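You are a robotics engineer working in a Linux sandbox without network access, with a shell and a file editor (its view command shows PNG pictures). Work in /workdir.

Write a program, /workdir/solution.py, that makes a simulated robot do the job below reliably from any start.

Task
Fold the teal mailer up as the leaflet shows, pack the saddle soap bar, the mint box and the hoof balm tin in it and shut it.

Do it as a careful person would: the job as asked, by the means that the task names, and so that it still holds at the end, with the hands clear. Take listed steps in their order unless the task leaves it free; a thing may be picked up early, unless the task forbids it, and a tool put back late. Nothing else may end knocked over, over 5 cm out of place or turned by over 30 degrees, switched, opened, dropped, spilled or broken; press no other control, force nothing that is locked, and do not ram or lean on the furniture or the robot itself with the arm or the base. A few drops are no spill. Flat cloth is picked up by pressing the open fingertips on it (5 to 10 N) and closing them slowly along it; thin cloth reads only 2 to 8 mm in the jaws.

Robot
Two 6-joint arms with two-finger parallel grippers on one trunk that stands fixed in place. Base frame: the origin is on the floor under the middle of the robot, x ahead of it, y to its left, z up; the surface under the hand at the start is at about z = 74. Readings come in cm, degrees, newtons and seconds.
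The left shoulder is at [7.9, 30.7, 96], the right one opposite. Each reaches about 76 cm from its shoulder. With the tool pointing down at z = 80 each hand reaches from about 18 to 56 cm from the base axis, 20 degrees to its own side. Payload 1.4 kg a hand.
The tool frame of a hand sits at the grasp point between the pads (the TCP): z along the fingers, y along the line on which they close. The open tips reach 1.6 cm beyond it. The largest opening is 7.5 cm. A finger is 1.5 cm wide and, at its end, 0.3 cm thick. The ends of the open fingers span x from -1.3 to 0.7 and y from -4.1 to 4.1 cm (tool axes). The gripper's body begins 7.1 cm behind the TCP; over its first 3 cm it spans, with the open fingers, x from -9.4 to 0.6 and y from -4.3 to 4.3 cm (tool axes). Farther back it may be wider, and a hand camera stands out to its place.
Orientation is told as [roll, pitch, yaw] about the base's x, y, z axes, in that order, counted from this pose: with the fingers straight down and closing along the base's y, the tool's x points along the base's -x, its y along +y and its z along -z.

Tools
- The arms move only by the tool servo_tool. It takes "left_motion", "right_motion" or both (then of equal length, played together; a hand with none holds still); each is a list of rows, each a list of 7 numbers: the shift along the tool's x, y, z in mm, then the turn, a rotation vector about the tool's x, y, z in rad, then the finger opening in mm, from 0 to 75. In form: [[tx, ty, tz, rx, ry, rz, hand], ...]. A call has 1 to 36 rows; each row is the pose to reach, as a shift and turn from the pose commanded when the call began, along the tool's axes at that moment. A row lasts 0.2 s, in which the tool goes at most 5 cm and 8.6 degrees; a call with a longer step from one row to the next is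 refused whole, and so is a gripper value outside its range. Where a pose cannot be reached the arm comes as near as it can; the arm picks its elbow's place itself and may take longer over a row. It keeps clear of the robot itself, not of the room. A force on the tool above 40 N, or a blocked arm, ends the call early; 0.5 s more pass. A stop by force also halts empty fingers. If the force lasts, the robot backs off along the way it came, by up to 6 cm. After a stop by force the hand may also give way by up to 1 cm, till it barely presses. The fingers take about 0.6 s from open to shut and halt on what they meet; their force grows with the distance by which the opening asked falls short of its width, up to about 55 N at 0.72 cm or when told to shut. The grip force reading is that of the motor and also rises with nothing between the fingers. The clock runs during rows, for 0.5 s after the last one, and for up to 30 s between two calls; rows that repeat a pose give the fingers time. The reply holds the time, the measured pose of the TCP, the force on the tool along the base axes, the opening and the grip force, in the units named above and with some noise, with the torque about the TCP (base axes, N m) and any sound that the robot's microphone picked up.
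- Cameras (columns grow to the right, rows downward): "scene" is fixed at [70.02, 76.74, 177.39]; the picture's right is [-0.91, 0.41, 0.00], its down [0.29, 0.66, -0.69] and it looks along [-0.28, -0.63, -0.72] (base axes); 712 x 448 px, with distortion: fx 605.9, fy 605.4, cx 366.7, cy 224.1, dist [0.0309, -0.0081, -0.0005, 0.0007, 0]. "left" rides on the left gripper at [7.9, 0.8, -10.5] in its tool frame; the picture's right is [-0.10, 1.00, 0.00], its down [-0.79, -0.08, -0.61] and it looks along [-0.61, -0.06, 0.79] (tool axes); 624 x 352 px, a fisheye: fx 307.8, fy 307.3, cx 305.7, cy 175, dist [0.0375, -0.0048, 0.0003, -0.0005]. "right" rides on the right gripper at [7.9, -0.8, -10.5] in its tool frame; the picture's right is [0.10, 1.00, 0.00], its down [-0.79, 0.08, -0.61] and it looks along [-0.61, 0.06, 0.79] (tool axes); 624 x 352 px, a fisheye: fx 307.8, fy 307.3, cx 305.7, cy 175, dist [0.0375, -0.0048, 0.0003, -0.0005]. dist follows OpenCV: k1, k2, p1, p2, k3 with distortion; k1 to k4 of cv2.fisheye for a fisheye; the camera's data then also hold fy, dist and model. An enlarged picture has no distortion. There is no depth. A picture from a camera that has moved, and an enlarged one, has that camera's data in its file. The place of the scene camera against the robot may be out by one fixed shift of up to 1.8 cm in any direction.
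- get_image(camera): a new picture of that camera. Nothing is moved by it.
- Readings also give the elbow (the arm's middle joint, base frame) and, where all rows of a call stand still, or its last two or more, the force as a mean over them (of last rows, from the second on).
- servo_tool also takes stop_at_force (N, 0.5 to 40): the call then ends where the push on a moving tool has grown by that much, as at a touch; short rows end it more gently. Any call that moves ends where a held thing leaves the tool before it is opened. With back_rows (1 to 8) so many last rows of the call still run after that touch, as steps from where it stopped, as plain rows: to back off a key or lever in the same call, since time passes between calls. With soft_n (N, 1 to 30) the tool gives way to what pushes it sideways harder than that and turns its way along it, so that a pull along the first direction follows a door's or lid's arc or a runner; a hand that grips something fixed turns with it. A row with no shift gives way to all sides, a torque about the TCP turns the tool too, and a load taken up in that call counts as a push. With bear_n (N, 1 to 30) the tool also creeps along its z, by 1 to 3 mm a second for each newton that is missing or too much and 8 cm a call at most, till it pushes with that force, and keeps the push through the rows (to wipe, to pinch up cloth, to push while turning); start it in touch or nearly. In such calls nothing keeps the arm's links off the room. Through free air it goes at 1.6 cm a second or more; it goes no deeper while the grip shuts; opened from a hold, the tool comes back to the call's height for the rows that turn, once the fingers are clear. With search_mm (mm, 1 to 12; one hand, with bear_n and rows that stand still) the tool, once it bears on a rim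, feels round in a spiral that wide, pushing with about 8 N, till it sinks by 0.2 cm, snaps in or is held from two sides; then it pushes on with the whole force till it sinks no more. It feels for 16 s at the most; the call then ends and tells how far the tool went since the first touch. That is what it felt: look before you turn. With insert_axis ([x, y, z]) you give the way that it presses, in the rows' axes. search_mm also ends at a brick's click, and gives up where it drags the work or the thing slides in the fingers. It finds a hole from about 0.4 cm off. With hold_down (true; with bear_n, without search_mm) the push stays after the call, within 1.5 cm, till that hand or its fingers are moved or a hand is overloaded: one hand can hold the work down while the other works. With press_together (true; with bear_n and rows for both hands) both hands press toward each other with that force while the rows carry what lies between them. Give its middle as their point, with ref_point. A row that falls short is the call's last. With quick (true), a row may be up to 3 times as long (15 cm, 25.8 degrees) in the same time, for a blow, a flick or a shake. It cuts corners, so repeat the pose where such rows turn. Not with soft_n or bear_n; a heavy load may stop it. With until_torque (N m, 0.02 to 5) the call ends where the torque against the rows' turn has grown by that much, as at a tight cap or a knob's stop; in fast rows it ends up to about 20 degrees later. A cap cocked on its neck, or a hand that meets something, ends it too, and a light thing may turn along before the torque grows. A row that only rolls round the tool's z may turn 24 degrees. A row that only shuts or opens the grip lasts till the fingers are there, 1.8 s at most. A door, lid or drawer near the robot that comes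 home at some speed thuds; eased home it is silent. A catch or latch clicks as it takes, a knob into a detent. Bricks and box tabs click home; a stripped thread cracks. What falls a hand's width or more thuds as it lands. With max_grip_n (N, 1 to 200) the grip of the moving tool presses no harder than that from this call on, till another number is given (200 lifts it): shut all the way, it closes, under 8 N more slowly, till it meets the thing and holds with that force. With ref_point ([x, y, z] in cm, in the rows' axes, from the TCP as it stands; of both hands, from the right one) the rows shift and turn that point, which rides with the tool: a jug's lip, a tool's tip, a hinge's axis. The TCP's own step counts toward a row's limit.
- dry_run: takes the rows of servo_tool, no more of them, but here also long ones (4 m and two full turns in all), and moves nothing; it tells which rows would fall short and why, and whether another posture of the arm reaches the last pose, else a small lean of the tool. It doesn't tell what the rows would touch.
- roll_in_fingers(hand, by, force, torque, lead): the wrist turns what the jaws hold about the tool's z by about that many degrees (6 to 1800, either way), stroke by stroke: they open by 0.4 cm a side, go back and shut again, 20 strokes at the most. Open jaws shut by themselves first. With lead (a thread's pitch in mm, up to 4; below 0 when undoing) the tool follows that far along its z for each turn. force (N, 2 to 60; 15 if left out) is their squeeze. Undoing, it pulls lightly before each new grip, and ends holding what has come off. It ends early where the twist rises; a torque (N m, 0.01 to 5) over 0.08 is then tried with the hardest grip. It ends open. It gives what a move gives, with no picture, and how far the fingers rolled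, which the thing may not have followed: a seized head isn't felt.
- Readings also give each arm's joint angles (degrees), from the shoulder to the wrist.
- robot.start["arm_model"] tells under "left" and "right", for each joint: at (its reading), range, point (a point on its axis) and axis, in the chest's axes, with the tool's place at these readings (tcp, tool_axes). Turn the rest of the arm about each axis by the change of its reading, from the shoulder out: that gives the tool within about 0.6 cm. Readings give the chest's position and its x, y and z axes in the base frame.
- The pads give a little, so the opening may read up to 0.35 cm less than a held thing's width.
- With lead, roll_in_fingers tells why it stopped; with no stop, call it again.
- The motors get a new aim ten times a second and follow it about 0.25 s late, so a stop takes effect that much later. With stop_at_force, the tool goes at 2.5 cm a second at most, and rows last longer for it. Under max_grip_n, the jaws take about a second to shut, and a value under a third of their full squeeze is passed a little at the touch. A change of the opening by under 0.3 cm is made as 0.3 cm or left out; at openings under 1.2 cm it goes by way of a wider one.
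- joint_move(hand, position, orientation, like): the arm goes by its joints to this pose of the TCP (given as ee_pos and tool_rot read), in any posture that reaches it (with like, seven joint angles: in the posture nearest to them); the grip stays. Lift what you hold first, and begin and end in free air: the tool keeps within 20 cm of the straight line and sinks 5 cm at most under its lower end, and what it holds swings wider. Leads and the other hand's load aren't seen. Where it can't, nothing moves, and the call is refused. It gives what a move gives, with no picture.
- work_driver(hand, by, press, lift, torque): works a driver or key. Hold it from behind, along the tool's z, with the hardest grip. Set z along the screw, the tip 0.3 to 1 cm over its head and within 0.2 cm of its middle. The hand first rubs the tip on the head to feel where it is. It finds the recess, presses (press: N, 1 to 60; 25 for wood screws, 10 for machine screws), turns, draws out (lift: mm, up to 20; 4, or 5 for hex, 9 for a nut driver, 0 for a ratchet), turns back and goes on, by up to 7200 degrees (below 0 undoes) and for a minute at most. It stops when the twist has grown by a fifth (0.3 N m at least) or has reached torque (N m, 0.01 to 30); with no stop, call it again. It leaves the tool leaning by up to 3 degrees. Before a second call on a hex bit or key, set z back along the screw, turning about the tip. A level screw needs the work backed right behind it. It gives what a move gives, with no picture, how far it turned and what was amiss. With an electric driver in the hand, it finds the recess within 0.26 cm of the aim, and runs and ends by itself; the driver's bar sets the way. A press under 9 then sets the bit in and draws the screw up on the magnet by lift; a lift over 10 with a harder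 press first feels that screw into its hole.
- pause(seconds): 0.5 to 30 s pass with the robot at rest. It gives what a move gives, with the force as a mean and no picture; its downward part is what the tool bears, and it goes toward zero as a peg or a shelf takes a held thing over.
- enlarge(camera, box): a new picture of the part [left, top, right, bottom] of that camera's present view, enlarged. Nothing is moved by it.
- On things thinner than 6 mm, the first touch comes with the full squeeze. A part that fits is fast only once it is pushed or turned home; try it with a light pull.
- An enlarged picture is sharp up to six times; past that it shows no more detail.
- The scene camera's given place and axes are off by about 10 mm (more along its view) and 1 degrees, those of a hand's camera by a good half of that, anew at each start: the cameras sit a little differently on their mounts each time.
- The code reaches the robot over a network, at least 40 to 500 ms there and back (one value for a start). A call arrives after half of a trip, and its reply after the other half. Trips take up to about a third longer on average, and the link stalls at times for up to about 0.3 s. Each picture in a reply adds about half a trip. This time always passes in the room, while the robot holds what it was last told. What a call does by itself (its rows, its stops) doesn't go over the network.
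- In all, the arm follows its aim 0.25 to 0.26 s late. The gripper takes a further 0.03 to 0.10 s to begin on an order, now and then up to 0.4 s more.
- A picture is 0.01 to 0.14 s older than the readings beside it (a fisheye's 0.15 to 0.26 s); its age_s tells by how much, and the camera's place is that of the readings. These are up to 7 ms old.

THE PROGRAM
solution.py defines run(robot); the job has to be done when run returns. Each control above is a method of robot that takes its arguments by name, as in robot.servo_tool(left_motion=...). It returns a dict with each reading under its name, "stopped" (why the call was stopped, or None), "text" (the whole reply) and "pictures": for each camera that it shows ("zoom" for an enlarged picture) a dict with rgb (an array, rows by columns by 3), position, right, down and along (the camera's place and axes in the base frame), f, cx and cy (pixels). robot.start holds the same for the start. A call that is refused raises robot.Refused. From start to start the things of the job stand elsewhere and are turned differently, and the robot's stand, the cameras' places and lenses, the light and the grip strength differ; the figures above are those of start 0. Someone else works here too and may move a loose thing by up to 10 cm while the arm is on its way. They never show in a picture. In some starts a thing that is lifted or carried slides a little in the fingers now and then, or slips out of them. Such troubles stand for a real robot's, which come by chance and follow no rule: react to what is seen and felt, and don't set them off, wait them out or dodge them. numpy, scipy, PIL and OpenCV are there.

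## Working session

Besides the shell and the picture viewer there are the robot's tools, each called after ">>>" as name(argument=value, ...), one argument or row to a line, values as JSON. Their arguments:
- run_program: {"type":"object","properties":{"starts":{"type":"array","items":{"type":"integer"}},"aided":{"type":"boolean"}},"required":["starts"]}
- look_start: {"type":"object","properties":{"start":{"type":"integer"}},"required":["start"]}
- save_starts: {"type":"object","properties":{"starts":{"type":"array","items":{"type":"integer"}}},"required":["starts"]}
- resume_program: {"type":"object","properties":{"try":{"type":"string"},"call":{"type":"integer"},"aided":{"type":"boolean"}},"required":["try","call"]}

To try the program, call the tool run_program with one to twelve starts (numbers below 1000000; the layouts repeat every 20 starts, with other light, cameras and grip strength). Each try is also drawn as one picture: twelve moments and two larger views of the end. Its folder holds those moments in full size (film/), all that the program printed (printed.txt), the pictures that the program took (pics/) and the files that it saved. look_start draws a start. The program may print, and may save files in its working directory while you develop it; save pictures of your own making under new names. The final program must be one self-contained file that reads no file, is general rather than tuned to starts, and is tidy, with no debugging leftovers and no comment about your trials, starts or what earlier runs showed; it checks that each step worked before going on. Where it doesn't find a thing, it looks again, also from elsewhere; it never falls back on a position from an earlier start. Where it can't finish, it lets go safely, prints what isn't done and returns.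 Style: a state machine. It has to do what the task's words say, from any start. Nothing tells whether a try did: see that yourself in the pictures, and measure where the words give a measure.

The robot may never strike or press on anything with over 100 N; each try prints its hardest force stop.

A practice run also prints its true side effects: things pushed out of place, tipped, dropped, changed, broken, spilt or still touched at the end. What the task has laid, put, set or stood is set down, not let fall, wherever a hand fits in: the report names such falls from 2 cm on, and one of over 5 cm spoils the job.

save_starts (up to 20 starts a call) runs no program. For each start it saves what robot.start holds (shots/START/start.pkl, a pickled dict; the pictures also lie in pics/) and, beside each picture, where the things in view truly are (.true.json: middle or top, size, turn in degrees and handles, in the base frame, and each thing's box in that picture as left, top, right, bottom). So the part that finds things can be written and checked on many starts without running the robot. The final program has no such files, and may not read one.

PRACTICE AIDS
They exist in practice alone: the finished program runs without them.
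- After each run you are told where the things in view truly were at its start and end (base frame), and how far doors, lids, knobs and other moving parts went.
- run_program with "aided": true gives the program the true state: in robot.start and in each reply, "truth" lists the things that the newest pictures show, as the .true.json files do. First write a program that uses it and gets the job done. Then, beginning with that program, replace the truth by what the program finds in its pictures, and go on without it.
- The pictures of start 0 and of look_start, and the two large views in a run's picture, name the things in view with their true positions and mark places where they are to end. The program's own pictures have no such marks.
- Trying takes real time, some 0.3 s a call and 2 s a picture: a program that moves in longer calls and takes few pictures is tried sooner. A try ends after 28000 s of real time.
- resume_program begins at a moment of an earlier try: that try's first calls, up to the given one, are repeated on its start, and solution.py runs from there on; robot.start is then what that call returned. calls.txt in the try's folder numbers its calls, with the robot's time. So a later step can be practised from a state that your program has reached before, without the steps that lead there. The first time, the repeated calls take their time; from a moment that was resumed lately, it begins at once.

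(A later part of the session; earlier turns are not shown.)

>>> run_program(
  starts=[64,65,67,70,74,75,76,79,80,81,82,83],
  aided=true,
)

```text
start 64: the program ran to its end; ended at 1160 s after 438 calls; force stops 0; side effects: none; picture: runs/132_start64/film.png
truly, at the start (base frame, cm): teal mailer middle [28.5, 1.9, 74.1], turned -127.0 degrees; saddle soap bar middle [53.1, 22.9, 74.9], turned -68.0 degrees; teal mailer inside top [28.8, 1.6, 74.3], turned -127.0 degrees; mint box middle [24.1, 24.9, 74.8], turned -44.0 degrees; hoof balm tin middle [42.1, -35.9, 74.9], turned -6.0 degrees; teal mailer right back ear middle [28.2, -12.0, 74.1], turned to 0.0 degrees (shut 90.0, open 0.0); teal mailer right lid wing middle [35.3, -16.4, 74.1], turned to 0.0 degrees (shut 90.0, open 0.0); teal mailer back wall middle [35.1, -3.1, 74.1], turned to -0.0 degrees (shut 90.0, open 0.0); teal mailer lid middle [41.6, -8.0, 74.1], turned to -0.0 degrees (shut 90.0, open 0.0); teal mailer right outer wall middle [21.0, -8.1, 74.1], turned to -0.0 degrees (shut 90.0, open 0.0); teal mailer left front ear middle [28.7, 15.8, 74.1], turned to -0.0 degrees (shut 90.0, open 0.0); teal mailer right wall top middle [18.9, -10.9, 74.1], turned to -0.0 degrees (shut 90.0, open 0.0); teal mailer left outer wall middle [36.0, 11.8, 74.1], turned to -0.0 degrees (shut 90.0, open 0.0); teal mailer left wall top middle [38.1, 14.6, 74.1], turned to -0.0 degrees (shut 90.0, open 0.0); teal mailer right inner wall middle [16.8, -13.6, 74.1], turned to -0.0 degrees (shut 90.0, open 0.0); teal mailer left inner wall middle [40.2, 17.3, 74.1], turned to -0.0 degrees (shut 90.0, open 0.0)
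truly, at the end (base frame, cm): teal mailer right wall top middle [39.8, -9.3, 80.5], turned to 80.0 degrees (shut 90.0, open 0.0); teal mailer left wall top middle [40.0, 8.8, 80.5], turned to 80.4 degrees (shut 90.0, open 0.0); teal mailer right lid wing middle [39.9, -8.5, 77.9], turned to 89.1 degrees (shut 90.0, open 0.0); teal mailer right outer wall middle [39.8, -9.6, 77.3], turned to 89.6 degrees (shut 90.0, open 0.0); teal mailer right inner wall middle [39.8, -8.9, 77.5], turned to 99.2 degrees (shut 90.0, open 0.0); teal mailer left lid wing middle [40.2, 7.9, 77.9], turned to 91.6 degrees (shut 90.0, open 0.0); teal mailer left outer wall middle [40.0, 9.1, 77.3], turned to 89.6 degrees (shut 90.0, open 0.0); teal mailer left inner wall middle [40.0, 8.4, 77.5], turned to 98.8 degrees (shut 90.0, open 0.0); teal mailer lid middle [39.9, -0.3, 80.2], turned to 91.4 degrees (shut 90.0, open 0.0); teal mailer front wall middle [34.7, -0.2, 77.3], turned to 89.2 degrees (shut 90.0, open 0.0); teal mailer back wall middle [45.0, -0.3, 77.3], turned to 91.2 degrees (shut 90.0, open 0.0); mailer leaflet middle [73.5, -11.6, 87.3], turned -93.0 degrees
truly, parts that move: teal mailer right back ear turns from 90 (shut) to 0 (open) degrees: 0 at the start, -71.3 to 154.9 on the way, 89.5 at the end; teal mailer right lid wing turns from 90 (shut) to 0 (open) degrees: 0 at the start, 0 to 172 on the way, 89.1 at the end; teal mailer back wall turns from 90 (shut) to 0 (open) degrees: -0 at the start, -0.2 to 159 on the way, 91.2 at the end; teal mailer lid turns from 90 (shut) to 0 (open) degrees: -0 at the start, -85.4 to 91.5 on the way, 91.4 at the end; teal mailer right outer wall turns from 90 (shut) to 0 (open) degrees: -0 at the start, -0 to 90.4 on the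 way, 89.6 at the end; teal mailer left front ear turns from 90 (shut) to 0 (open) degrees: -0 at the start, -32.4 to 166.6 on the way, 89.5 at the end; teal mailer right wall top turns from 90 (shut) to 0 (open) degrees: -0 at the start, -0 to 99.5 on the way, 80 at the end; teal mailer left outer wall turns from 90 (shut) to 0 (open) degrees: -0 at the start, -0 to 90.6 on the way, 89.6 at the end

start 65: the program ran to its end; ended at 1328 s after 445 calls; force stops 0; side effects: none; picture: runs/132_start65/film.png
truly, at the start (base frame, cm): teal mailer middle [28.3, 13.3, 74.1], turned -108.0 degrees; saddle soap bar middle [25.3, 42.3, 74.9], turned 120.0 degrees; teal mailer inside top [28.7, 13.2, 74.3], turned -108.0 degrees; mint box middle [46.2, 44.2, 74.8], turned 177.0 degrees; hoof balm tin middle [38.7, -12.9, 74.9], turned -73.0 degrees; teal mailer right outer wall middle [24.4, 1.4, 74.1], turned to -0.0 degrees (shut 90.0, open 0.0); teal mailer right wall top middle [23.3, -1.9, 74.1], turned to -0.0 degrees (shut 90.0, open 0.0); teal mailer left inner wall middle [34.4, 31.7, 74.1], turned to -0.0 degrees (shut 90.0, open 0.0); teal mailer right back ear middle [32.6, 0.0, 74.1], turned to 0.0 degrees (shut 90.0, open 0.0); teal mailer left wall top middle [33.4, 28.5, 74.1], turned to -0.0 degrees (shut 90.0, open 0.0); teal mailer left front ear middle [24.1, 26.5, 74.1], turned to -0.0 degrees (shut 90.0, open 0.0); teal mailer left outer wall middle [32.3, 25.2, 74.1], turned to -0.0 degrees (shut 90.0, open 0.0); teal mailer right front ear middle [17.1, 5.2, 74.1], turned to -0.0 degrees (shut 90.0, open 0.0); teal mailer right inner wall middle [22.3, -5.1, 74.1], turned to -0.0 degrees (shut 90.0, open 0.0); teal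 mailer back wall middle [36.2, 10.7, 74.1], turned to -0.0 degrees (shut 90.0, open 0.0); teal mailer front wall middle [20.5, 15.9, 74.1], turned to 0.0 degrees (shut 90.0, open 0.0)
truly, at the end (base frame, cm): teal mailer right wall top middle [39.9, -9.6, 80.5], turned to 80.8 degrees (shut 90.0, open 0.0); teal mailer left wall top middle [40.7, 8.4, 80.5], turned to 80.1 degrees (shut 90.0, open 0.0); teal mailer right lid wing middle [40.1, -8.8, 77.9], turned to 89.6 degrees (shut 90.0, open 0.0); teal mailer right outer wall middle [39.9, -10.0, 77.3], turned to 89.6 degrees (shut 90.0, open 0.0); teal mailer right inner wall middle [39.9, -9.3, 77.5], turned to 98.5 degrees (shut 90.0, open 0.0); teal mailer left lid wing middle [40.8, 7.5, 77.9], turned to 92.6 degrees (shut 90.0, open 0.0); teal mailer left outer wall middle [40.7, 8.7, 77.3], turned to 89.6 degrees (shut 90.0, open 0.0); teal mailer left inner wall middle [40.7, 8.0, 77.5], turned to 99.1 degrees (shut 90.0, open 0.0); teal mailer lid middle [40.3, -0.6, 80.2], turned to 91.4 degrees (shut 90.0, open 0.0); teal mailer front wall middle [35.1, -0.4, 77.3], turned to 89.2 degrees (shut 90.0, open 0.0); mailer leaflet middle [73.8, 5.1, 87.3], turned -91.0 degrees
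truly, parts that move: teal mailer right outer wall turns from 90 (shut) to 0 (open) degrees: -0 at the start, -0 to 90.5 on the way, 89.6 at the end; teal mailer right wall top turns from 90 (shut) to 0 (open) degrees: -0 at the start, -0 to 99.4 on the way, 80.8 at the end; teal mailer left inner wall turns from 90 (shut) to 0 (open) degrees: -0 at the start, -0 to 103.4 on the way, 99.1 at the end; teal mailer right back ear turns from 90 (shut) to 0 (open) degrees: 0 at the start, -68.2 to 152.2 on the way, 89.5 at the end; teal mailer left wall top turns from 90 (shut) to 0 (open) degrees: -0 at the start, -0 to 99.3 on the way, 80.1 at the end; teal mailer left front ear turns from 90 (shut) to 0 (open) degrees: -0 at the start, -41.6 to 166.9 on the way, 89.5 at the end; teal mailer left outer wall turns from 90 (shut) to 0 (open) degrees: -0 at the start, -0 to 90.6 on the way, 89.6 at the end; teal mailer right front ear turns from 90 (shut) to 0 (open) degrees: -0 at the start, -41.6 to 161 on the way, 89.5 at the end

start 67: the program ran to its end; ended at 1287 s after 480 calls; force stops 0; side effects: none; picture: runs/132_start67/film.png
truly, at the start (base frame, cm): teal mailer middle [38.3, -1.0, 74.1], turned -90.0 degrees; saddle soap bar middle [64.7, 21.2, 74.9], turned -48.0 degrees; teal mailer inside top [38.7, -1.0, 74.3], turned -90.0 degrees; mint box middle [52.5, 30.1, 74.8], turned 78.0 degrees; hoof balm tin middle [36.5, -51.7, 74.9], turned 162.0 degrees; teal mailer left front ear middle [30.2, 10.3, 74.1], turned to -0.0 degrees (shut 90.0, open 0.0); teal mailer left outer wall middle [38.3, 11.5, 74.1], turned to -0.0 degrees (shut 90.0, open 0.0); teal mailer left wall top middle [38.3, 15.0, 74.1], turned to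 -0.0 degrees (shut 90.0, open 0.0); teal mailer left inner wall middle [38.4, 18.4, 74.1], turned to -0.0 degrees (shut 90.0, open 0.0); teal mailer front wall middle [30.0, -1.0, 74.1], turned to 0.0 degrees (shut 90.0, open 0.0); teal mailer right front ear middle [30.0, -12.2, 74.1], turned to -0.0 degrees (shut 90.0, open 0.0); teal mailer left back ear middle [46.5, 10.2, 74.1], turned to 0.0 degrees (shut 90.0, open 0.0); teal mailer right outer wall middle [38.2, -13.5, 74.1], turned to -0.0 degrees (shut 90.0, open 0.0); teal mailer right wall top middle [38.2, -17.0, 74.1], turned to -0.0 degrees (shut 90.0, open 0.0); teal mailer right inner wall middle [38.2, -20.4, 74.1], turned to -0.0 degrees (shut 90.0, open 0.0); teal mailer back wall middle [46.6, -1.0, 74.1], turned to -0.0 degrees (shut 90.0, open 0.0)
truly, at the end (base frame, cm): teal mailer middle [39.2, -0.8, 74.1], turned -91.0 degrees; teal mailer left wall top middle [39.4, 8.2, 80.5], turned to 81.6 degrees (shut 90.0, open 0.0); teal mailer right wall top middle [39.1, -9.8, 80.5], turned to 82.3 degrees (shut 90.0, open 0.0); teal mailer left lid wing middle [39.5, 7.4, 77.9], turned to 90.3 degrees (shut 90.0, open 0.0); teal mailer left outer wall middle [39.4, 8.5, 77.3], turned to 89.6 degrees (shut 90.0, open 0.0); teal mailer left inner wall middle [39.4, 7.8, 77.5], turned to 97.7 degrees (shut 90.0, open 0.0); teal mailer right lid wing middle [39.2, -9.0, 77.9], turned to 89.8 degrees (shut 90.0, open 0.0); teal mailer right outer wall middle [39.1, -10.2, 77.3], turned to 89.6 degrees (shut 90.0, open 0.0); teal mailer right inner wall middle [39.1, -9.4, 77.5], turned to 97.0 degrees (shut 90.0, open 0.0); teal mailer lid middle [39.2, -0.8, 80.2], turned to 91.4 degrees (shut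 90.0, open 0.0); teal mailer front wall middle [34.0, -0.7, 77.3], turned to 89.2 degrees (shut 90.0, open 0.0)
truly, parts that move: teal mailer left front ear turns from 90 (shut) to 0 (open) degrees: -0 at the start, -47.3 to 171.3 on the way, 89.5 at the end; teal mailer left outer wall turns from 90 (shut) to 0 (open) degrees: -0 at the start, -0 to 90.6 on the way, 89.6 at the end; teal mailer left wall top turns from 90 (shut) to 0 (open) degrees: -0 at the start, -0 to 99.2 on the way, 81.6 at the end; teal mailer left inner wall turns from 90 (shut) to 0 (open) degrees: -0 at the start, -0 to 102.3 on the way, 97.7 at the end; teal mailer front wall turns from 90 (shut) to 0 (open) degrees: 0 at the start, 0 to 151.8 on the way, 89.2 at the end; teal mailer right front ear turns from 90 (shut) to 0 (open) degrees: -0 at the start, -47.3 to 168.3 on the way, 89.5 at the end; teal mailer left back ear turns from 90 (shut) to 0 (open) degrees: 0 at the start, -55.3 to 170 on the way, 89.5 at the end; teal mailer right outer wall turns from 90 (shut) to 0 (open) degrees: -0 at the start, -0 to 90.6 on the way, 89.6 at the end

start 70: the program ran to its end; ended at 1218 s after 425 calls; force stops 0; side effects: none; picture: runs/132_start70/film.png
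truly, at the start (base frame, cm): teal mailer middle [37.2, 0.3, 74.1], turned -128.0 degrees; saddle soap bar middle [48.9, 30.4, 74.9], turned 56.0 degrees; teal mailer inside top [37.5, 0.1, 74.3], turned -128.0 degrees; mint box middle [59.9, 27.3, 74.8], turned 177.0 degrees; hoof balm tin middle [60.9, -21.6, 74.9], turned 68.0 degrees; teal mailer right outer wall middle [29.5, -9.5, 74.1], turned to -0.0 degrees (shut 90.0, open 0.0); teal mailer right wall top middle [27.3, -12.2, 74.1], turned to -0.0 degrees (shut 90.0, open 0.0); teal mailer right front ear middle [23.8, -3.4, 74.1], turned to -0.0 degrees (shut 90.0, open 0.0); teal mailer right inner wall middle [25.2, -14.9, 74.1], turned to -0.0 degrees (shut 90.0, open 0.0); teal mailer right back ear middle [36.7, -13.5, 74.1], turned to 0.0 degrees (shut 90.0, open 0.0); teal mailer front wall middle [30.7, 5.5, 74.1], turned to 0.0 degrees (shut 90.0, open 0.0); teal mailer back wall middle [43.8, -4.8, 74.1], turned to -0.0 degrees (shut 90.0, open 0.0); teal mailer right lid wing middle [43.6, -18.1, 74.1], turned to 0.0 degrees (shut 90.0, open 0.0); teal mailer lid middle [50.1, -9.8, 74.1], turned to -0.0 degrees (shut 90.0, open 0.0); teal mailer left front ear middle [37.8, 14.2, 74.1], turned to -0.0 degrees (shut 90.0, open 0.0); teal mailer left outer wall middle [45.0, 10.2, 74.1], turned to -0.0 degrees (shut 90.0, open 0.0)
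truly, at the end (base frame, cm): teal mailer right wall top middle [40.4, -7.3, 80.5], turned to 81.0 degrees (shut 90.0, open 0.0); teal mailer left wall top middle [39.9, 10.8, 80.5], turned to 81.8 degrees (shut 90.0, open 0.0); teal mailer right lid wing middle [40.6, -6.5, 77.9], turned to 89.1 degrees (shut 90.0, open 0.0); teal mailer right outer wall middle [40.5, -7.6, 77.3], turned to 89.6 degrees (shut 90.0, open 0.0); teal mailer right inner wall middle [40.4, -6.9, 77.5], turned to 98.3 degrees (shut 90.0, open 0.0); teal mailer left lid wing middle [40.1, 10.0, 77.9], turned to 89.1 degrees (shut 90.0, open 0.0); teal mailer left outer wall middle [39.9, 11.1, 77.3], turned to 89.6 degrees (shut 90.0, open 0.0); teal mailer left inner wall middle [39.9, 10.4, 77.5], turned to 97.5 degrees (shut 90.0, open 0.0); teal mailer lid middle [40.2, 1.7, 80.2], turned to 91.4 degrees (shut 90.0, open 0.0); teal mailer front wall middle [35.0, 1.6, 77.3], turned to 89.2 degrees (shut 90.0, open 0.0); teal mailer back wall middle [45.3, 1.9, 77.3], turned to 91.2 degrees (shut 90.0, open 0.0)
truly, parts that move: teal mailer right outer wall turns from 90 (shut) to 0 (open) degrees: -0 at the start, -0 to 90.6 on the way, 89.6 at the end; teal mailer right wall top turns from 90 (shut) to 0 (open) degrees: -0 at the start, -0 to 97.5 on the way, 81 at the end; teal mailer right front ear turns from 90 (shut) to 0 (open) degrees: -0 at the start, -46.1 to 164.4 on the way, 89.5 at the end; teal mailer right inner wall turns from 90 (shut) to 0 (open) degrees: -0 at the start, -0 to 101.2 on the way, 98.3 at the end; teal mailer right back ear turns from 90 (shut) to 0 (open) degrees: 0 at the start, -60.3 to 160.4 on the way, 89.5 at the end; teal mailer front wall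 turns from 90 (shut) to 0 (open) degrees: 0 at the start, 0 to 151.6 on the way, 89.2 at the end; teal mailer back wall turns from 90 (shut) to 0 (open) degrees: -0 at the start, -0.1 to 155.8 on the way, 91.2 at the end; teal mailer right lid wing turns from 90 (shut) to 0 (open) degrees: 0 at the start, 0 to 149.9 on the way, 89.1 at the end

start 74: the program ran to its end; ended at 1372 s after 508 calls; force stops 0; side effects: none; picture: runs/132_start74/film.png
truly, at the start (base frame, cm): teal mailer middle [25.6, 11.7, 74.1], turned -61.0 degrees; saddle soap bar middle [40.1, 39.2, 74.9], turned 44.0 degrees; teal mailer inside top [25.9, 11.9, 74.3], turned -61.0 degrees; mint box middle [56.0, 42.5, 74.8], turned -89.0 degrees; hoof balm tin middle [21.3, -24.8, 74.9], turned -38.0 degrees; teal mailer right outer wall middle [31.6, 0.7, 74.1], turned to -0.0 degrees (shut 90.0, open 0.0); teal mailer right front ear middle [23.9, -2.1, 74.1], turned to -0.0 degrees (shut 90.0, open 0.0); teal mailer right wall top middle [33.3, -2.3, 74.1], turned to -0.0 degrees (shut 90.0, open 0.0); teal mailer right inner wall middle [34.9, -5.3, 74.1], turned to -0.0 degrees (shut 90.0, open 0.0); teal mailer front wall middle [18.3, 7.7, 74.1], turned to 0.0 degrees (shut 90.0, open 0.0); teal mailer right back ear middle [38.1, 5.8, 74.1], turned to 0.0 degrees (shut 90.0, open 0.0); teal mailer back wall middle [32.8, 15.7, 74.1], turned to -0.0 degrees (shut 90.0, open 0.0); teal mailer left back ear middle [27.2, 25.5, 74.1], turned to 0.0 degrees (shut 90.0, open 0.0); teal mailer left wall top middle [17.8, 25.7, 74.1], turned to -0.0 degrees (shut 90.0, open 0.0); teal mailer left inner wall middle [16.2, 28.6, 74.1], turned to -0.0 degrees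 (shut 90.0, open 0.0); teal mailer left lid wing middle [34.8, 28.8, 74.1], turned to 0.0 degrees (shut 90.0, open 0.0)
truly, at the end (base frame, cm): teal mailer right wall top middle [39.1, -10.4, 80.5], turned to 81.0 degrees (shut 90.0, open 0.0); teal mailer left wall top middle [38.8, 7.7, 80.4], turned to 94.6 degrees (shut 90.0, open 0.0); teal mailer right lid wing middle [39.3, -9.6, 77.9], turned to 89.1 degrees (shut 90.0, open 0.0); teal mailer left lid wing middle [39.0, 6.8, 77.9], turned to 91.1 degrees (shut 90.0, open 0.0); teal mailer left outer wall middle [38.8, 8.0, 77.3], turned to 89.6 degrees (shut 90.0, open 0.0); teal mailer right outer wall middle [39.1, -10.7, 77.3], turned to 89.6 degrees (shut 90.0, open 0.0); teal mailer right inner wall middle [39.1, -10.0, 77.5], turned to 98.3 degrees (shut 90.0, open 0.0); teal mailer left inner wall middle [38.8, 7.3, 77.3], turned to 84.8 degrees (shut 90.0, open 0.0); teal mailer lid middle [39.0, -1.3, 80.2], turned to 91.4 degrees (shut 90.0, open 0.0); teal mailer front wall middle [33.8, -1.4, 77.3], turned to 89.2 degrees (shut 90.0, open 0.0); teal mailer back wall middle [44.1, -1.3, 77.3], turned to 91.2 degrees (shut 90.0, open 0.0); mailer leaflet middle [71.1, 12.8, 87.3], turned -91.0 degrees
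truly, parts that move: teal mailer right outer wall turns from 90 (shut) to 0 (open) degrees: -0 at the start, -0 to 90.6 on the way, 89.6 at the end; teal mailer right front ear turns from 90 (shut) to 0 (open) degrees: -0 at the start, -36.8 to 167.7 on the way, 89.5 at the end; teal mailer right wall top turns from 90 (shut) to 0 (open) degrees: -0 at the start, -0 to 98.3 on the way, 81 at the end; teal mailer right inner wall turns from 90 (shut) to 0 (open) degrees: -0 at the start, -0 to 99.9 on the way, 98.3 at the end; teal mailer front wall turns from 90 (shut) to 0 (open) degrees: 0 at the start, 0 to 149.2 on the way, 89.2 at the end; teal mailer right back ear turns from 90 (shut) to 0 (open) degrees: 0 at the start, -53.2 to 150.1 on the way, 89.5 at the end; teal mailer back wall turns from 90 (shut) to 0 (open) degrees: -0 at the start, -0.1 to 153.7 on the way, 91.2 at the end; teal mailer left back ear turns from 90 (shut) to 0 (open) degrees: 0 at the start, -53.2 to 164.1 on the way, 89.5 at the end

start 75: the program ran to its end; ended at 1269 s after 432 calls; force stops 0; side effects: none; picture: runs/132_start75/film.png
truly, at the start (base frame, cm): teal mailer middle [41.1, -5.1, 74.1], turned -107.0 degrees; saddle soap bar middle [51.4, 27.9, 74.9], turned -77.0 degrees; teal mailer inside top [41.5, -5.3, 74.3], turned -107.0 degrees; mint box middle [31.2, 31.8, 74.8], turned -25.0 degrees; hoof balm tin middle [59.9, -30.1, 74.9], turned 177.0 degrees; teal mailer right front ear middle [30.0, -13.5, 74.1], turned to -0.0 degrees (shut 90.0, open 0.0); teal mailer right outer wall middle [37.4, -17.1, 74.1], turned to -0.0 degrees (shut 90.0, open 0.0); teal mailer right wall top middle [36.4, -20.4, 74.1], turned to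 -0.0 degrees (shut 90.0, open 0.0); teal mailer front wall middle [33.2, -2.7, 74.1], turned to 0.0 degrees (shut 90.0, open 0.0); teal mailer right inner wall middle [35.4, -23.7, 74.1], turned to -0.0 degrees (shut 90.0, open 0.0); teal mailer left front ear middle [36.6, 8.0, 74.1], turned to -0.0 degrees (shut 90.0, open 0.0); teal mailer left inner wall middle [46.8, 13.4, 74.1], turned to -0.0 degrees (shut 90.0, open 0.0); teal mailer right back ear middle [45.5, -18.3, 74.1], turned to 0.0 degrees (shut 90.0, open 0.0); teal mailer left wall top middle [45.8, 10.1, 74.1], turned to -0.0 degrees (shut 90.0, open 0.0); teal mailer left outer wall middle [44.8, 6.8, 74.1], turned to -0.0 degrees (shut 90.0, open 0.0); teal mailer back wall middle [49.0, -7.6, 74.1], turned to -0.0 degrees (shut 90.0, open 0.0)
truly, at the end (base frame, cm): teal mailer right wall top middle [40.6, -8.2, 80.5], turned to 80.8 degrees (shut 90.0, open 0.0); teal mailer left wall top middle [40.5, 9.8, 80.4], turned to 92.0 degrees (shut 90.0, open 0.0); teal mailer right lid wing middle [40.7, -7.2, 77.9], turned to 93.4 degrees (shut 90.0, open 0.0); teal mailer right outer wall middle [40.6, -8.5, 77.3], turned to 89.6 degrees (shut 90.0, open 0.0); teal mailer right inner wall middle [40.6, -7.8, 77.5], turned to 98.4 degrees (shut 90.0, open 0.0); teal mailer left lid wing middle [40.6, 9.0, 77.9], turned to 90.2 degrees (shut 90.0, open 0.0); teal mailer left outer wall middle [40.5, 10.2, 77.3], turned to 89.6 degrees (shut 90.0, open 0.0); teal mailer left inner wall middle [40.5, 9.5, 77.4], turned to 87.4 degrees (shut 90.0, open 0.0); teal mailer lid middle [40.5, 0.8, 80.2], turned to 91.4 degrees (shut 90.0, open 0.0); teal mailer front wall middle [35.3, 0.8, 77.3],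 turned to 89.2 degrees (shut 90.0, open 0.0); teal mailer back wall middle [45.6, 0.9, 77.3], turned to 91.2 degrees (shut 90.0, open 0.0); mailer leaflet middle [79.8, -2.6, 87.3], turned -95.0 degrees
truly, parts that move: teal mailer right front ear turns from 90 (shut) to 0 (open) degrees: -0 at the start, -37.9 to 172 on the way, 89.5 at the end; teal mailer right outer wall turns from 90 (shut) to 0 (open) degrees: -0 at the start, -0.1 to 90.6 on the way, 89.6 at the end; teal mailer right wall top turns from 90 (shut) to 0 (open) degrees: -0 at the start, -0 to 99.2 on the way, 80.8 at the end; teal mailer front wall turns from 90 (shut) to 0 (open) degrees: 0 at the start, 0 to 149.5 on the way, 89.2 at the end; teal mailer right inner wall turns from 90 (shut) to 0 (open) degrees: -0 at the start, -0 to 106.5 on the way, 98.4 at the end; teal mailer left front ear turns from 90 (shut) to 0 (open) degrees: -0 at the start, -37.9 to 164.6 on the way, 89.5 at the end; teal mailer left inner wall turns from 90 (shut) to 0 (open) degrees: -0 at the start, -0 to 107.3 on the way, 87.4 at the end; teal mailer right back ear turns from 90 (shut) to 0 (open) degrees: 0 at the start, -72.9 to 158.8 on the way, 89.5 at the end

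start 76: the program ran to its end; ended at 1336 s after 506 calls; force stops 0; side effects: none; picture: runs/132_start76/film.png
truly, at the start (base frame, cm): teal mailer middle [29.5, 11.4, 74.1], turned -124.0 degrees; saddle soap bar middle [51.0, 24.5, 74.9], turned 101.0 degrees; teal mailer inside top [29.8, 11.2, 74.3], turned -124.0 degrees; mint box middle [41.8, 37.1, 74.8], turned -127.0 degrees; hoof balm tin middle [41.0, -31.8, 74.9], turned 4.0 degrees; teal mailer right back ear middle [29.9, -2.5, 74.1], turned to 0.0 degrees (shut 90.0, open 0.0); teal mailer left wall top middle [38.4, 24.7, 74.1], turned to -0.0 degrees (shut 90.0, open 0.0); teal mailer left inner wall middle [40.3, 27.5, 74.1], turned to -0.0 degrees (shut 90.0, open 0.0); teal mailer right outer wall middle [22.5, 1.0, 74.1], turned to -0.0 degrees (shut 90.0, open 0.0); teal mailer left outer wall middle [36.4, 21.8, 74.1], turned to -0.0 degrees (shut 90.0, open 0.0); teal mailer right wall top middle [20.5, -1.9, 74.1], turned to -0.0 degrees (shut 90.0, open 0.0); teal mailer left front ear middle [29.0, 25.3, 74.1], turned to -0.0 degrees (shut 90.0, open 0.0); teal mailer right inner wall middle [18.6, -4.7, 74.1], turned to -0.0 degrees (shut 90.0, open 0.0); teal mailer right lid wing middle [37.2, -6.5, 74.1], turned to 0.0 degrees (shut 90.0, open 0.0); teal mailer back wall middle [36.4, 6.7, 74.1], turned to -0.0 degrees (shut 90.0, open 0.0); teal mailer left back ear middle [42.5, 16.2, 74.1], turned to 0.0 degrees (shut 90.0, open 0.0)
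truly, at the end (base frame, cm): teal mailer left wall top middle [36.7, 3.5, 80.5], turned to 80.2 degrees (shut 90.0, open 0.0); teal mailer right wall top middle [36.9, -14.5, 80.5], turned to 82.7 degrees (shut 90.0, open 0.0); teal mailer left lid wing middle [36.9, 2.7, 77.9], turned to 89.5 degrees (shut 90.0, open 0.0); teal mailer left outer wall middle [36.7, 3.8, 77.3], turned to 89.6 degrees (shut 90.0, open 0.0); teal mailer left inner wall middle [36.8, 3.1, 77.5], turned to 99.1 degrees (shut 90.0, open 0.0); teal mailer right lid wing middle [37.1, -13.6, 77.9], turned to 91.9 degrees (shut 90.0, open 0.0); teal mailer right outer wall middle [36.9, -14.9, 77.3], turned to 89.6 degrees (shut 90.0, open 0.0); teal mailer right inner wall middle [36.9, -14.2, 77.5], turned to 96.6 degrees (shut 90.0, open 0.0); teal mailer lid middle [36.9, -5.5, 80.2], turned to 91.4 degrees (shut 90.0, open 0.0); teal mailer front wall middle [31.6, -5.6, 77.3], turned to 89.2 degrees (shut 90.0, open 0.0); mailer leaflet middle [66.5, 2.9, 87.3], turned -92.0 degrees
truly, parts that move: teal mailer right back ear turns from 90 (shut) to 0 (open) degrees: 0 at the start, -34.7 to 144.1 on the way, 89.5 at the end; teal mailer left wall top turns from 90 (shut) to 0 (open) degrees: -0 at the start, -0.1 to 99.3 on the way, 80.2 at the end; teal mailer left inner wall turns from 90 (shut) to 0 (open) degrees: -0 at the start, -0 to 100.4 on the way, 99.1 at the end; teal mailer right outer wall turns from 90 (shut) to 0 (open) degrees: -0 at the start, -0 to 90.5 on the way, 89.6 at the end; teal mailer left outer wall turns from 90 (shut) to 0 (open) degrees: -0 at the start, -0 to 90.5 on the way, 89.6 at the end; teal mailer right wall top turns from 90 (shut) to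 0 (open) degrees: -0 at the start, -0.1 to 82.8 on the way, 82.7 at the end; teal mailer left front ear turns from 90 (shut) to 0 (open) degrees: -0 at the start, -54.8 to 172 on the way, 89.5 at the end; teal mailer right inner wall turns from 90 (shut) to 0 (open) degrees: -0 at the start, -0 to 117.6 on the way, 96.6 at the end

start 79: the program ran to its end; ended at 1093 s after 402 calls; force stops 0; side effects: none; picture: runs/132_start79/film.png
truly, at the start (base frame, cm): teal mailer middle [31.1, -5.0, 74.1], turned -55.0 degrees; saddle soap bar middle [44.6, 19.3, 74.9], turned 72.0 degrees; teal mailer inside top [31.5, -4.8, 74.3], turned -55.0 degrees; mint box middle [59.2, 32.8, 74.8], turned 110.0 degrees; hoof balm tin middle [45.3, -36.8, 74.9], turned 26.0 degrees; teal mailer right front ear middle [31.0, -18.9, 74.1], turned to -0.0 degrees (shut 90.0, open 0.0); teal mailer front wall middle [24.4, -9.8, 74.1], turned to 0.0 degrees (shut 90.0, open 0.0); teal mailer right outer wall middle [38.4, -15.2, 74.1], turned to -0.0 degrees (shut 90.0, open 0.0); teal mailer right wall top middle [40.4, -18.0, 74.1], turned to -0.0 degrees (shut 90.0, open 0.0); teal mailer right inner wall middle [42.4, -20.8, 74.1], turned to -0.0 degrees (shut 90.0, open 0.0); teal mailer right back ear middle [44.3, -9.5, 74.1], turned to 0.0 degrees (shut 90.0, open 0.0); teal mailer back wall middle [37.9, -0.2, 74.1], turned to -0.0 degrees (shut 90.0, open 0.0); teal mailer left front ear middle [18.0, -0.6, 74.1], turned to -0.0 degrees (shut 90.0, open 0.0); teal mailer left outer wall middle [23.9, 5.2, 74.1], turned to -0.0 degrees (shut 90.0, open 0.0); teal mailer left back ear middle [31.3, 8.9, 74.1], turned to 0.0 degrees (shut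 90.0, open 0.0); teal mailer right lid wing middle [50.6, -4.1, 74.1], turned to 0.0 degrees (shut 90.0, open 0.0)
truly, at the end (base frame, cm): teal mailer right wall top middle [39.0, -10.0, 80.5], turned to 81.4 degrees (shut 90.0, open 0.0); teal mailer left wall top middle [39.1, 8.1, 80.5], turned to 80.8 degrees (shut 90.0, open 0.0); teal mailer right lid wing middle [39.2, -9.1, 77.9], turned to 92.3 degrees (shut 90.0, open 0.0); teal mailer left lid wing middle [39.2, 7.3, 77.9], turned to 89.1 degrees (shut 90.0, open 0.0); teal mailer right outer wall middle [39.0, -10.3, 77.3], turned to 89.6 degrees (shut 90.0, open 0.0); teal mailer left outer wall middle [39.1, 8.4, 77.3], turned to 89.6 degrees (shut 90.0, open 0.0); teal mailer right inner wall middle [39.0, -9.6, 77.5], turned to 97.9 degrees (shut 90.0, open 0.0); teal mailer left inner wall middle [39.1, 7.7, 77.5], turned to 98.5 degrees (shut 90.0, open 0.0); teal mailer lid middle [39.1, -1.0, 80.2], turned to 91.4 degrees (shut 90.0, open 0.0); teal mailer front wall middle [33.9, -0.9, 77.3], turned to 89.2 degrees (shut 90.0, open 0.0); mailer leaflet middle [74.5, -7.3, 87.3], turned -94.0 degrees
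truly, parts that move: teal mailer right front ear turns from 90 (shut) to 0 (open) degrees: -0 at the start, -29 to 166.9 on the way, 89.5 at the end; teal mailer front wall turns from 90 (shut) to 0 (open) degrees: 0 at the start, 0 to 147.4 on the way, 89.2 at the end; teal mailer right outer wall turns from 90 (shut) to 0 (open) degrees: -0 at the start, -0 to 90.6 on the way, 89.6 at the end; teal mailer right wall top turns from 90 (shut) to 0 (open) degrees: -0 at the start, -0 to 99.1 on the way, 81.4 at the end; teal mailer right inner wall turns from 90 (shut) to 0 (open) degrees: -0 at the start, -0 to 104.4 on the way, 97.9 at the end; teal mailer right back ear turns from 90 (shut) to 0 (open) degrees: 0 at the start, -60.3 to 159 on the way, 89.5 at the end; teal mailer back wall turns from 90 (shut) to 0 (open) degrees: -0 at the start, -0.2 to 155.7 on the way, 91.2 at the end; teal mailer left front ear turns from 90 (shut) to 0 (open) degrees: -0 at the start, -29 to 172 on the way, 89.5 at the end

start 80: the program ran to its end; ended at 1011 s after 343 calls; force stops 0; side effects: none; picture: runs/132_start80/film.png
truly, at the start (base frame, cm): teal mailer middle [23.3, -9.7, 74.1], turned -127.0 degrees; saddle soap bar middle [62.7, 8.7, 74.9], turned -147.0 degrees; teal mailer inside top [23.6, -10.0, 74.3], turned -127.0 degrees; mint box middle [42.1, 12.4, 74.8], turned 122.0 degrees; hoof balm tin middle [26.0, -44.4, 74.9], turned 56.0 degrees; teal mailer right lid wing middle [30.1, -28.0, 74.1], turned to 0.0 degrees (shut 90.0, open 0.0); teal mailer right back ear middle [23.0, -23.6, 74.1], turned to 0.0 degrees (shut 90.0, open 0.0); teal mailer lid middle [36.4, -19.7, 74.1], turned to -0.0 degrees (shut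 90.0, open 0.0); teal mailer back wall middle [29.9, -14.7, 74.1], turned to -0.0 degrees (shut 90.0, open 0.0); teal mailer tuck flap middle [42.6, -24.4, 74.1], turned to -0.0 degrees (shut 90.0, open 0.0); teal mailer right outer wall middle [15.8, -19.7, 74.1], turned to -0.0 degrees (shut 90.0, open 0.0); teal mailer right wall top middle [13.7, -22.5, 74.1], turned to -0.0 degrees (shut 90.0, open 0.0); teal mailer right inner wall middle [11.6, -25.2, 74.1], turned to -0.0 degrees (shut 90.0, open 0.0); teal mailer left lid wing middle [42.8, -11.3, 74.1], turned to 0.0 degrees (shut 90.0, open 0.0); teal mailer left back ear middle [36.6, -5.7, 74.1], turned to 0.0 degrees (shut 90.0, open 0.0); teal mailer right front ear middle [10.0, -13.8, 74.1], turned to -0.0 degrees (shut 90.0, open 0.0)
truly, at the end (base frame, cm): teal mailer middle [38.6, 4.3, 74.1], turned -87.0 degrees; saddle soap bar middle [54.7, 30.1, 74.9], turned 180.0 degrees; teal mailer inside top [39.0, 4.3, 74.3], turned -87.0 degrees; mint box middle [56.1, 36.3, 74.8], turned -172.0 degrees; hoof balm tin middle [26.0, -44.4, 74.9], turned 56.0 degrees; teal mailer left inner wall middle [38.0, 14.5, 80.6], turned to 71.4 degrees (shut 90.0, open 0.0); teal mailer left wall top middle [37.8, 17.4, 79.5], turned to 41.4 degrees (shut 90.0, open 0.0); teal mailer right front ear middle [36.1, -4.7, 77.2], turned to 95.8 degrees (shut 90.0, open 0.0); teal mailer left front ear middle [35.1, 13.1, 77.2], turned to 89.5 degrees (shut 90.0, open 0.0); teal mailer left outer wall middle [38.0, 15.5, 76.6], turned to 51.8 degrees (shut 90.0, open 0.0); teal mailer left lid wing middle [48.1, 15.3, 83.7], turned to 9.0 degrees (shut 90.0, open 0.0); teal mailer left back ear middle [41.6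, 13.9, 77.5], turned to 78.9 degrees (shut 90.0, open 0.0); teal mailer right lid wing middle [49.4, -5.7, 83.4], turned to 1.1 degrees (shut 90.0, open 0.0); teal mailer right back ear middle [42.6, -4.2, 77.5], turned to 97.2 degrees (shut 90.0, open 0.0); teal mailer right wall top middle [39.5, -11.7, 74.2], turned to 0.2 degrees (shut 90.0, open 0.0); teal mailer right outer wall middle [39.3, -8.2, 74.2], turned to 0.2 degrees (shut 90.0, open 0.0)
truly, parts that move: teal mailer right lid wing turns from 90 (shut) to 0 (open) degrees: 0 at the start, 0 to 2.5 on the way, 1.1 at the end; teal mailer right back ear turns from 90 (shut) to 0 (open) degrees: 0 at the start, -48.9 to 168.4 on the way, 97.2 at the end; teal mailer lid turns from 90 (shut) to 0 (open) degrees: -0 at the start, -78.3 to 4 on the way, -39.5 at the end; teal mailer back wall turns from 90 (shut) to 0 (open) degrees: -0 at the start, -0.2 to 152.4 on the way, 79 at the end; teal mailer tuck flap turns from 90 (shut) to 0 (open) degrees: -0 at the start, -0 to -0 on the way, 0 at the end; teal mailer right outer wall turns from 90 (shut) to 0 (open) degrees: -0 at the start, -0 to 4.5 on the way, 0.2 at the end; teal mailer right wall top turns from 90 (shut) to 0 (open) degrees: -0 at the start, -0 to 0.3 on the way, 0.2 at the end; teal mailer right inner wall turns from 90 (shut) to 0 (open) degrees: -0 at the start, -0 to 0.2 on the way, 0.1 at the end

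start 81: the program ran to its end; ended at 1332 s after 482 calls; force stops 0; side effects: none; picture: runs/132_start81/film.png
truly, at the start (base frame, cm): teal mailer middle [22.1, -4.3, 74.1], turned -105.0 degrees; saddle soap bar middle [38.5, 22.3, 74.9], turned -6.0 degrees; teal mailer inside top [22.5, -4.4, 74.3], turned -105.0 degrees; mint box middle [20.4, 25.9, 74.8], turned -141.0 degrees; hoof balm tin middle [37.0, -32.6, 74.9], turned 38.0 degrees; teal mailer back wall middle [30.2, -6.4, 74.1], turned to -0.0 degrees (shut 90.0, open 0.0); teal mailer lid middle [38.1, -8.5, 74.1], turned to -0.0 degrees (shut 90.0, open 0.0); teal mailer right back ear middle [27.2, -17.3, 74.1], turned to 0.0 degrees (shut 90.0, open 0.0); teal mailer right lid wing middle [35.4, -18.7, 74.1], turned to 0.0 degrees (shut 90.0, open 0.0); teal mailer right outer wall middle [19.0, -16.4, 74.1], turned to -0.0 degrees (shut 90.0, open 0.0); teal mailer tuck flap middle [45.6, -10.5, 74.1], turned to -0.0 degrees (shut 90.0, open 0.0); teal mailer left inner wall middle [27.1, 14.4, 74.1], turned to -0.0 degrees (shut 90.0, open 0.0); teal mailer left back ear middle [32.9, 4.5, 74.1], turned to 0.0 degrees (shut 90.0, open 0.0); teal mailer left wall top middle [26.2, 11.1, 74.1], turned to -0.0 degrees (shut 90.0, open 0.0); teal mailer left lid wing middle [40.7, 1.6, 74.1], turned to 0.0 degrees (shut 90.0, open 0.0); teal mailer left outer wall middle [25.3, 7.8, 74.1], turned to -0.0 degrees (shut 90.0, open 0.0)
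truly, at the end (base frame, cm): teal mailer left wall top middle [39.6, 8.2, 80.5], turned to 80.2 degrees (shut 90.0, open 0.0); teal mailer right wall top middle [39.4, -9.9, 80.5], turned to 80.5 degrees (shut 90.0, open 0.0); teal mailer left lid wing middle [39.7, 7.3, 77.9], turned to 90.9 degrees (shut 90.0, open 0.0); teal mailer left outer wall middle [39.6, 8.5, 77.3], turned to 89.6 degrees (shut 90.0, open 0.0); teal mailer right lid wing middle [39.5, -9.0, 77.9], turned to 90.5 degrees (shut 90.0, open 0.0); teal mailer right outer wall middle [39.4, -10.2, 77.3], turned to 89.6 degrees (shut 90.0, open 0.0); teal mailer left inner wall middle [39.5, 7.8, 77.5], turned to 99.1 degrees (shut 90.0, open 0.0); teal mailer right inner wall middle [39.4, -9.5, 77.5], turned to 98.7 degrees (shut 90.0, open 0.0); teal mailer lid middle [39.5, -0.8, 80.2], turned to 91.4 degrees (shut 90.0, open 0.0); teal mailer front wall middle [34.3, -0.8, 77.3], turned to 89.2 degrees (shut 90.0, open 0.0); mailer leaflet middle [68.8, -10.5, 87.3], turned -87.0 degrees
truly, parts that move: teal mailer back wall turns from 90 (shut) to 0 (open) degrees: -0 at the start, -0.1 to 157.8 on the way, 91.2 at the end; teal mailer lid turns from 90 (shut) to 0 (open) degrees: -0 at the start, -83.6 to 91.5 on the way, 91.4 at the end; teal mailer right back ear turns from 90 (shut) to 0 (open) degrees: 0 at the start, -66.8 to 153.9 on the way, 89.5 at the end; teal mailer right lid wing turns from 90 (shut) to 0 (open) degrees: 0 at the start, 0 to 165.1 on the way, 90.5 at the end; teal mailer right outer wall turns from 90 (shut) to 0 (open) degrees: -0 at the start, -0.1 to 90.5 on the way, 89.6 at the end; teal mailer tuck flap turns from 90 (shut) to 0 (open) degrees: -0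 at the start, -1.5 to 141.2 on the way, 88.2 at the end; teal mailer left inner wall turns from 90 (shut) to 0 (open) degrees: -0 at the start, -0 to 106.8 on the way, 99.1 at the end; teal mailer left back ear turns from 90 (shut) to 0 (open) degrees: 0 at the start, -66.8 to 168.5 on the way, 89.5 at the end

start 82: the program ran to its end; ended at 1144 s after 428 calls; force stops 0; side effects: none; picture: runs/132_start82/film.png
truly, at the start (base frame, cm): teal mailer middle [34.2, 9.2, 74.1], turned -88.0 degrees; saddle soap bar middle [41.1, 51.0, 74.9], turned 147.0 degrees; teal mailer inside top [34.6, 9.2, 74.3], turned -88.0 degrees; mint box middle [48.9, 35.1, 74.8], turned 125.0 degrees; hoof balm tin middle [42.7, -18.8, 74.9], turned -44.0 degrees; teal mailer right inner wall middle [35.0, -10.2, 74.1], turned to -0.0 degrees (shut 90.0, open 0.0); teal mailer right wall top middle [34.8, -6.8, 74.1], turned to -0.0 degrees (shut 90.0, open 0.0); teal mailer left inner wall middle [33.5, 28.5, 74.1], turned to -0.0 degrees (shut 90.0, open 0.0); teal mailer left wall top middle [33.6, 25.1, 74.1], turned to -0.0 degrees (shut 90.0, open 0.0); teal mailer right outer wall middle [34.7, -3.3, 74.1], turned to -0.0 degrees (shut 90.0, open 0.0); teal mailer right front ear middle [26.5, -2.4, 74.1], turned to -0.0 degrees (shut 90.0, open 0.0); teal mailer left front ear middle [25.7, 20.1, 74.1], turned to -0.0 degrees (shut 90.0, open 0.0); teal mailer left outer wall middle [33.8, 21.6, 74.1], turned to -0.0 degrees (shut 90.0, open 0.0); teal mailer right back ear middle [42.8, -1.8, 74.1], turned to 0.0 degrees (shut 90.0, open 0.0)
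truly, at the end (base frame, cm): teal mailer right wall top middle [39.2, -9.4, 80.5], turned to 86.0 degrees (shut 90.0, open 0.0); teal mailer left wall top middle [38.7, 8.7, 80.5], turned to 81.4 degrees (shut 90.0, open 0.0); teal mailer right lid wing middle [39.4, -8.6, 77.9], turned to 89.1 degrees (shut 90.0, open 0.0); teal mailer right outer wall middle [39.3, -9.7, 77.3], turned to 89.6 degrees (shut 90.0, open 0.0); teal mailer left lid wing middle [38.9, 7.8, 77.9], turned to 92.1 degrees (shut 90.0, open 0.0); teal mailer left outer wall middle [38.7, 9.0, 77.3], turned to 89.6 degrees (shut 90.0, open 0.0); teal mailer right inner wall middle [39.2, -9.0, 77.4], turned to 93.3 degrees (shut 90.0, open 0.0); teal mailer left inner wall middle [38.7, 8.3, 77.5], turned to 97.9 degrees (shut 90.0, open 0.0); teal mailer lid middle [39.0, -0.3, 80.2], turned to 91.4 degrees (shut 90.0, open 0.0); teal mailer front wall middle [33.8, -0.5, 77.3], turned to 89.2 degrees (shut 90.0, open 0.0); teal mailer tuck flap middle [34.1, -0.5, 77.2], turned to 88.2 degrees (shut 90.0, open 0.0); teal mailer back wall middle [44.1, -0.2, 77.3], turned to 91.2 degrees (shut 90.0, open 0.0); mailer leaflet middle [74.1, 5.2, 87.3], turned -98.0 degrees
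truly, parts that move: teal mailer right inner wall turns from 90 (shut) to 0 (open) degrees: -0 at the start, -0 to 106.2 on the way, 93.3 at the end; teal mailer right wall top turns from 90 (shut) to 0 (open) degrees: -0 at the start, -0 to 92.4 on the way, 86 at the end; teal mailer left inner wall turns from 90 (shut) to 0 (open) degrees: -0 at the start, -0 to 106.1 on the way, 97.9 at the end; teal mailer left wall top turns from 90 (shut) to 0 (open) degrees: -0 at the start, -0 to 99.3 on the way, 81.4 at the end; teal mailer right outer wall turns from 90 (shut) to 0 (open) degrees: -0 at the start, -0 to 90.6 on the way, 89.6 at the end; teal mailer right front ear turns from 90 (shut) to 0 (open) degrees: -0 at the start, -48.5 to 167.6 on the way, 89.5 at the end; teal mailer left front ear turns from 90 (shut) to 0 (open) degrees: -0 at the start, -48.5 to 170.7 on the way, 89.5 at the end; teal mailer left outer wall turns from 90 (shut) to 0 (open) degrees: -0 at the start, -0 to 90.5 on the way, 89.6 at the end

start 83: the program ran to its end; ended at 909 s after 313 calls; force stops 0; side effects: none; picture: runs/132_start83/film.png
truly, at the start (base frame, cm): teal mailer middle [25.2, 0.0, 74.1], turned -106.0 degrees; saddle soap bar middle [54.7, 31.5, 74.9], turned -75.0 degrees; teal mailer inside top [25.6, -0.2, 74.3], turned -106.0 degrees; mint box middle [48.2, 19.9, 74.8], turned 176.0 degrees; hoof balm tin middle [27.1, -41.9, 74.9], turned -137.0 degrees; teal mailer right lid wing middle [38.0, -14.7, 74.1], turned to 0.0 degrees (shut 90.0, open 0.0); teal mailer right back ear middle [29.9, -13.1, 74.1], turned to 0.0 degrees (shut 90.0, open 0.0); teal mailer lid middle [41.0, -4.6, 74.1], turned to -0.0 degrees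 (shut 90.0, open 0.0); teal mailer back wall middle [33.2, -2.4, 74.1], turned to -0.0 degrees (shut 90.0, open 0.0); teal mailer right outer wall middle [21.7, -12.0, 74.1], turned to -0.0 degrees (shut 90.0, open 0.0); teal mailer right wall top middle [20.7, -15.4, 74.1], turned to -0.0 degrees (shut 90.0, open 0.0); teal mailer tuck flap middle [48.4, -6.8, 74.1], turned to -0.0 degrees (shut 90.0, open 0.0); teal mailer right inner wall middle [19.8, -18.7, 74.1], turned to -0.0 degrees (shut 90.0, open 0.0); teal mailer right front ear middle [14.2, -8.6, 74.1], turned to -0.0 degrees (shut 90.0, open 0.0); teal mailer left lid wing middle [43.9, 5.5, 74.1], turned to 0.0 degrees (shut 90.0, open 0.0); teal mailer left back ear middle [36.2, 8.5, 74.1], turned to 0.0 degrees (shut 90.0, open 0.0)
truly, at the end (base frame, cm): teal mailer middle [38.8, -3.7, 74.1], turned -92.0 degrees; saddle soap bar middle [54.7, 31.5, 74.9], turned -75.0 degrees; teal mailer inside top [39.2, -3.7, 74.3], turned -92.0 degrees; mint box middle [51.0, 19.9, 74.8], turned 166.0 degrees; hoof balm tin middle [27.1, -41.9, 74.9], turned -137.0 degrees; teal mailer right inner wall middle [38.5, -14.0, 80.8], turned to 68.8 degrees (shut 90.0, open 0.0); teal mailer right wall top middle [38.4, -16.9, 79.5], turned to 40.9 degrees (shut 90.0, open 0.0); teal mailer left front ear middle [36.2, 5.0, 77.1], turned to 98.0 degrees (shut 90.0, open 0.0); teal mailer right front ear middle [35.7, -12.6, 77.1], turned to 89.4 degrees (shut 90.0, open 0.0); teal mailer right outer wall middle [38.4, -15.0, 76.6], turned to 51.8 degrees (shut 90.0, open 0.0); teal mailer right lid wing middle [48.5, -14.5, 83.5], turned to 8.1 degrees (shut 90.0, open 0.0); teal mailer left back ear middle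 [42.5, 4.8, 77.5], turned to 97.9 degrees (shut 90.0, open 0.0); teal mailer left lid wing middle [49.3, 6.5, 83.3], turned to 1.0 degrees (shut 90.0, open 0.0); teal mailer right back ear middle [41.9, -13.2, 77.5], turned to 79.2 degrees (shut 90.0, open 0.0); teal mailer left wall top middle [39.3, 12.3, 74.2], turned to 0.2 degrees (shut 90.0, open 0.0); teal mailer left outer wall middle [39.2, 8.8, 74.2], turned to 0.2 degrees (shut 90.0, open 0.0)
truly, parts that move: teal mailer right lid wing turns from 90 (shut) to 0 (open) degrees: 0 at the start, 0 to 25.9 on the way, 8.1 at the end; teal mailer right back ear turns from 90 (shut) to 0 (open) degrees: 0 at the start, -65.2 to 136.8 on the way, 79.2 at the end; teal mailer lid turns from 90 (shut) to 0 (open) degrees: -0 at the start, -83.6 to 2.8 on the way, -42.9 at the end; teal mailer back wall turns from 90 (shut) to 0 (open) degrees: -0 at the start, -0.2 to 157.2 on the way, 80.7 at the end; teal mailer right outer wall turns from 90 (shut) to 0 (open) degrees: -0 at the start, -0 to 90.5 on the way, 51.8 at the end; teal mailer right wall top turns from 90 (shut) to 0 (open) degrees: -0 at the start, -0 to 71.1 on the way, 40.9 at the end; teal mailer tuck flap turns from 90 (shut) to 0 (open) degrees: -0 at the start, -0 to -0 on the way, 0 at the end; teal mailer right inner wall turns from 90 (shut) to 0 (open) degrees: -0 at the start, -0 to 118.8 on the way, 68.8 at the end
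```

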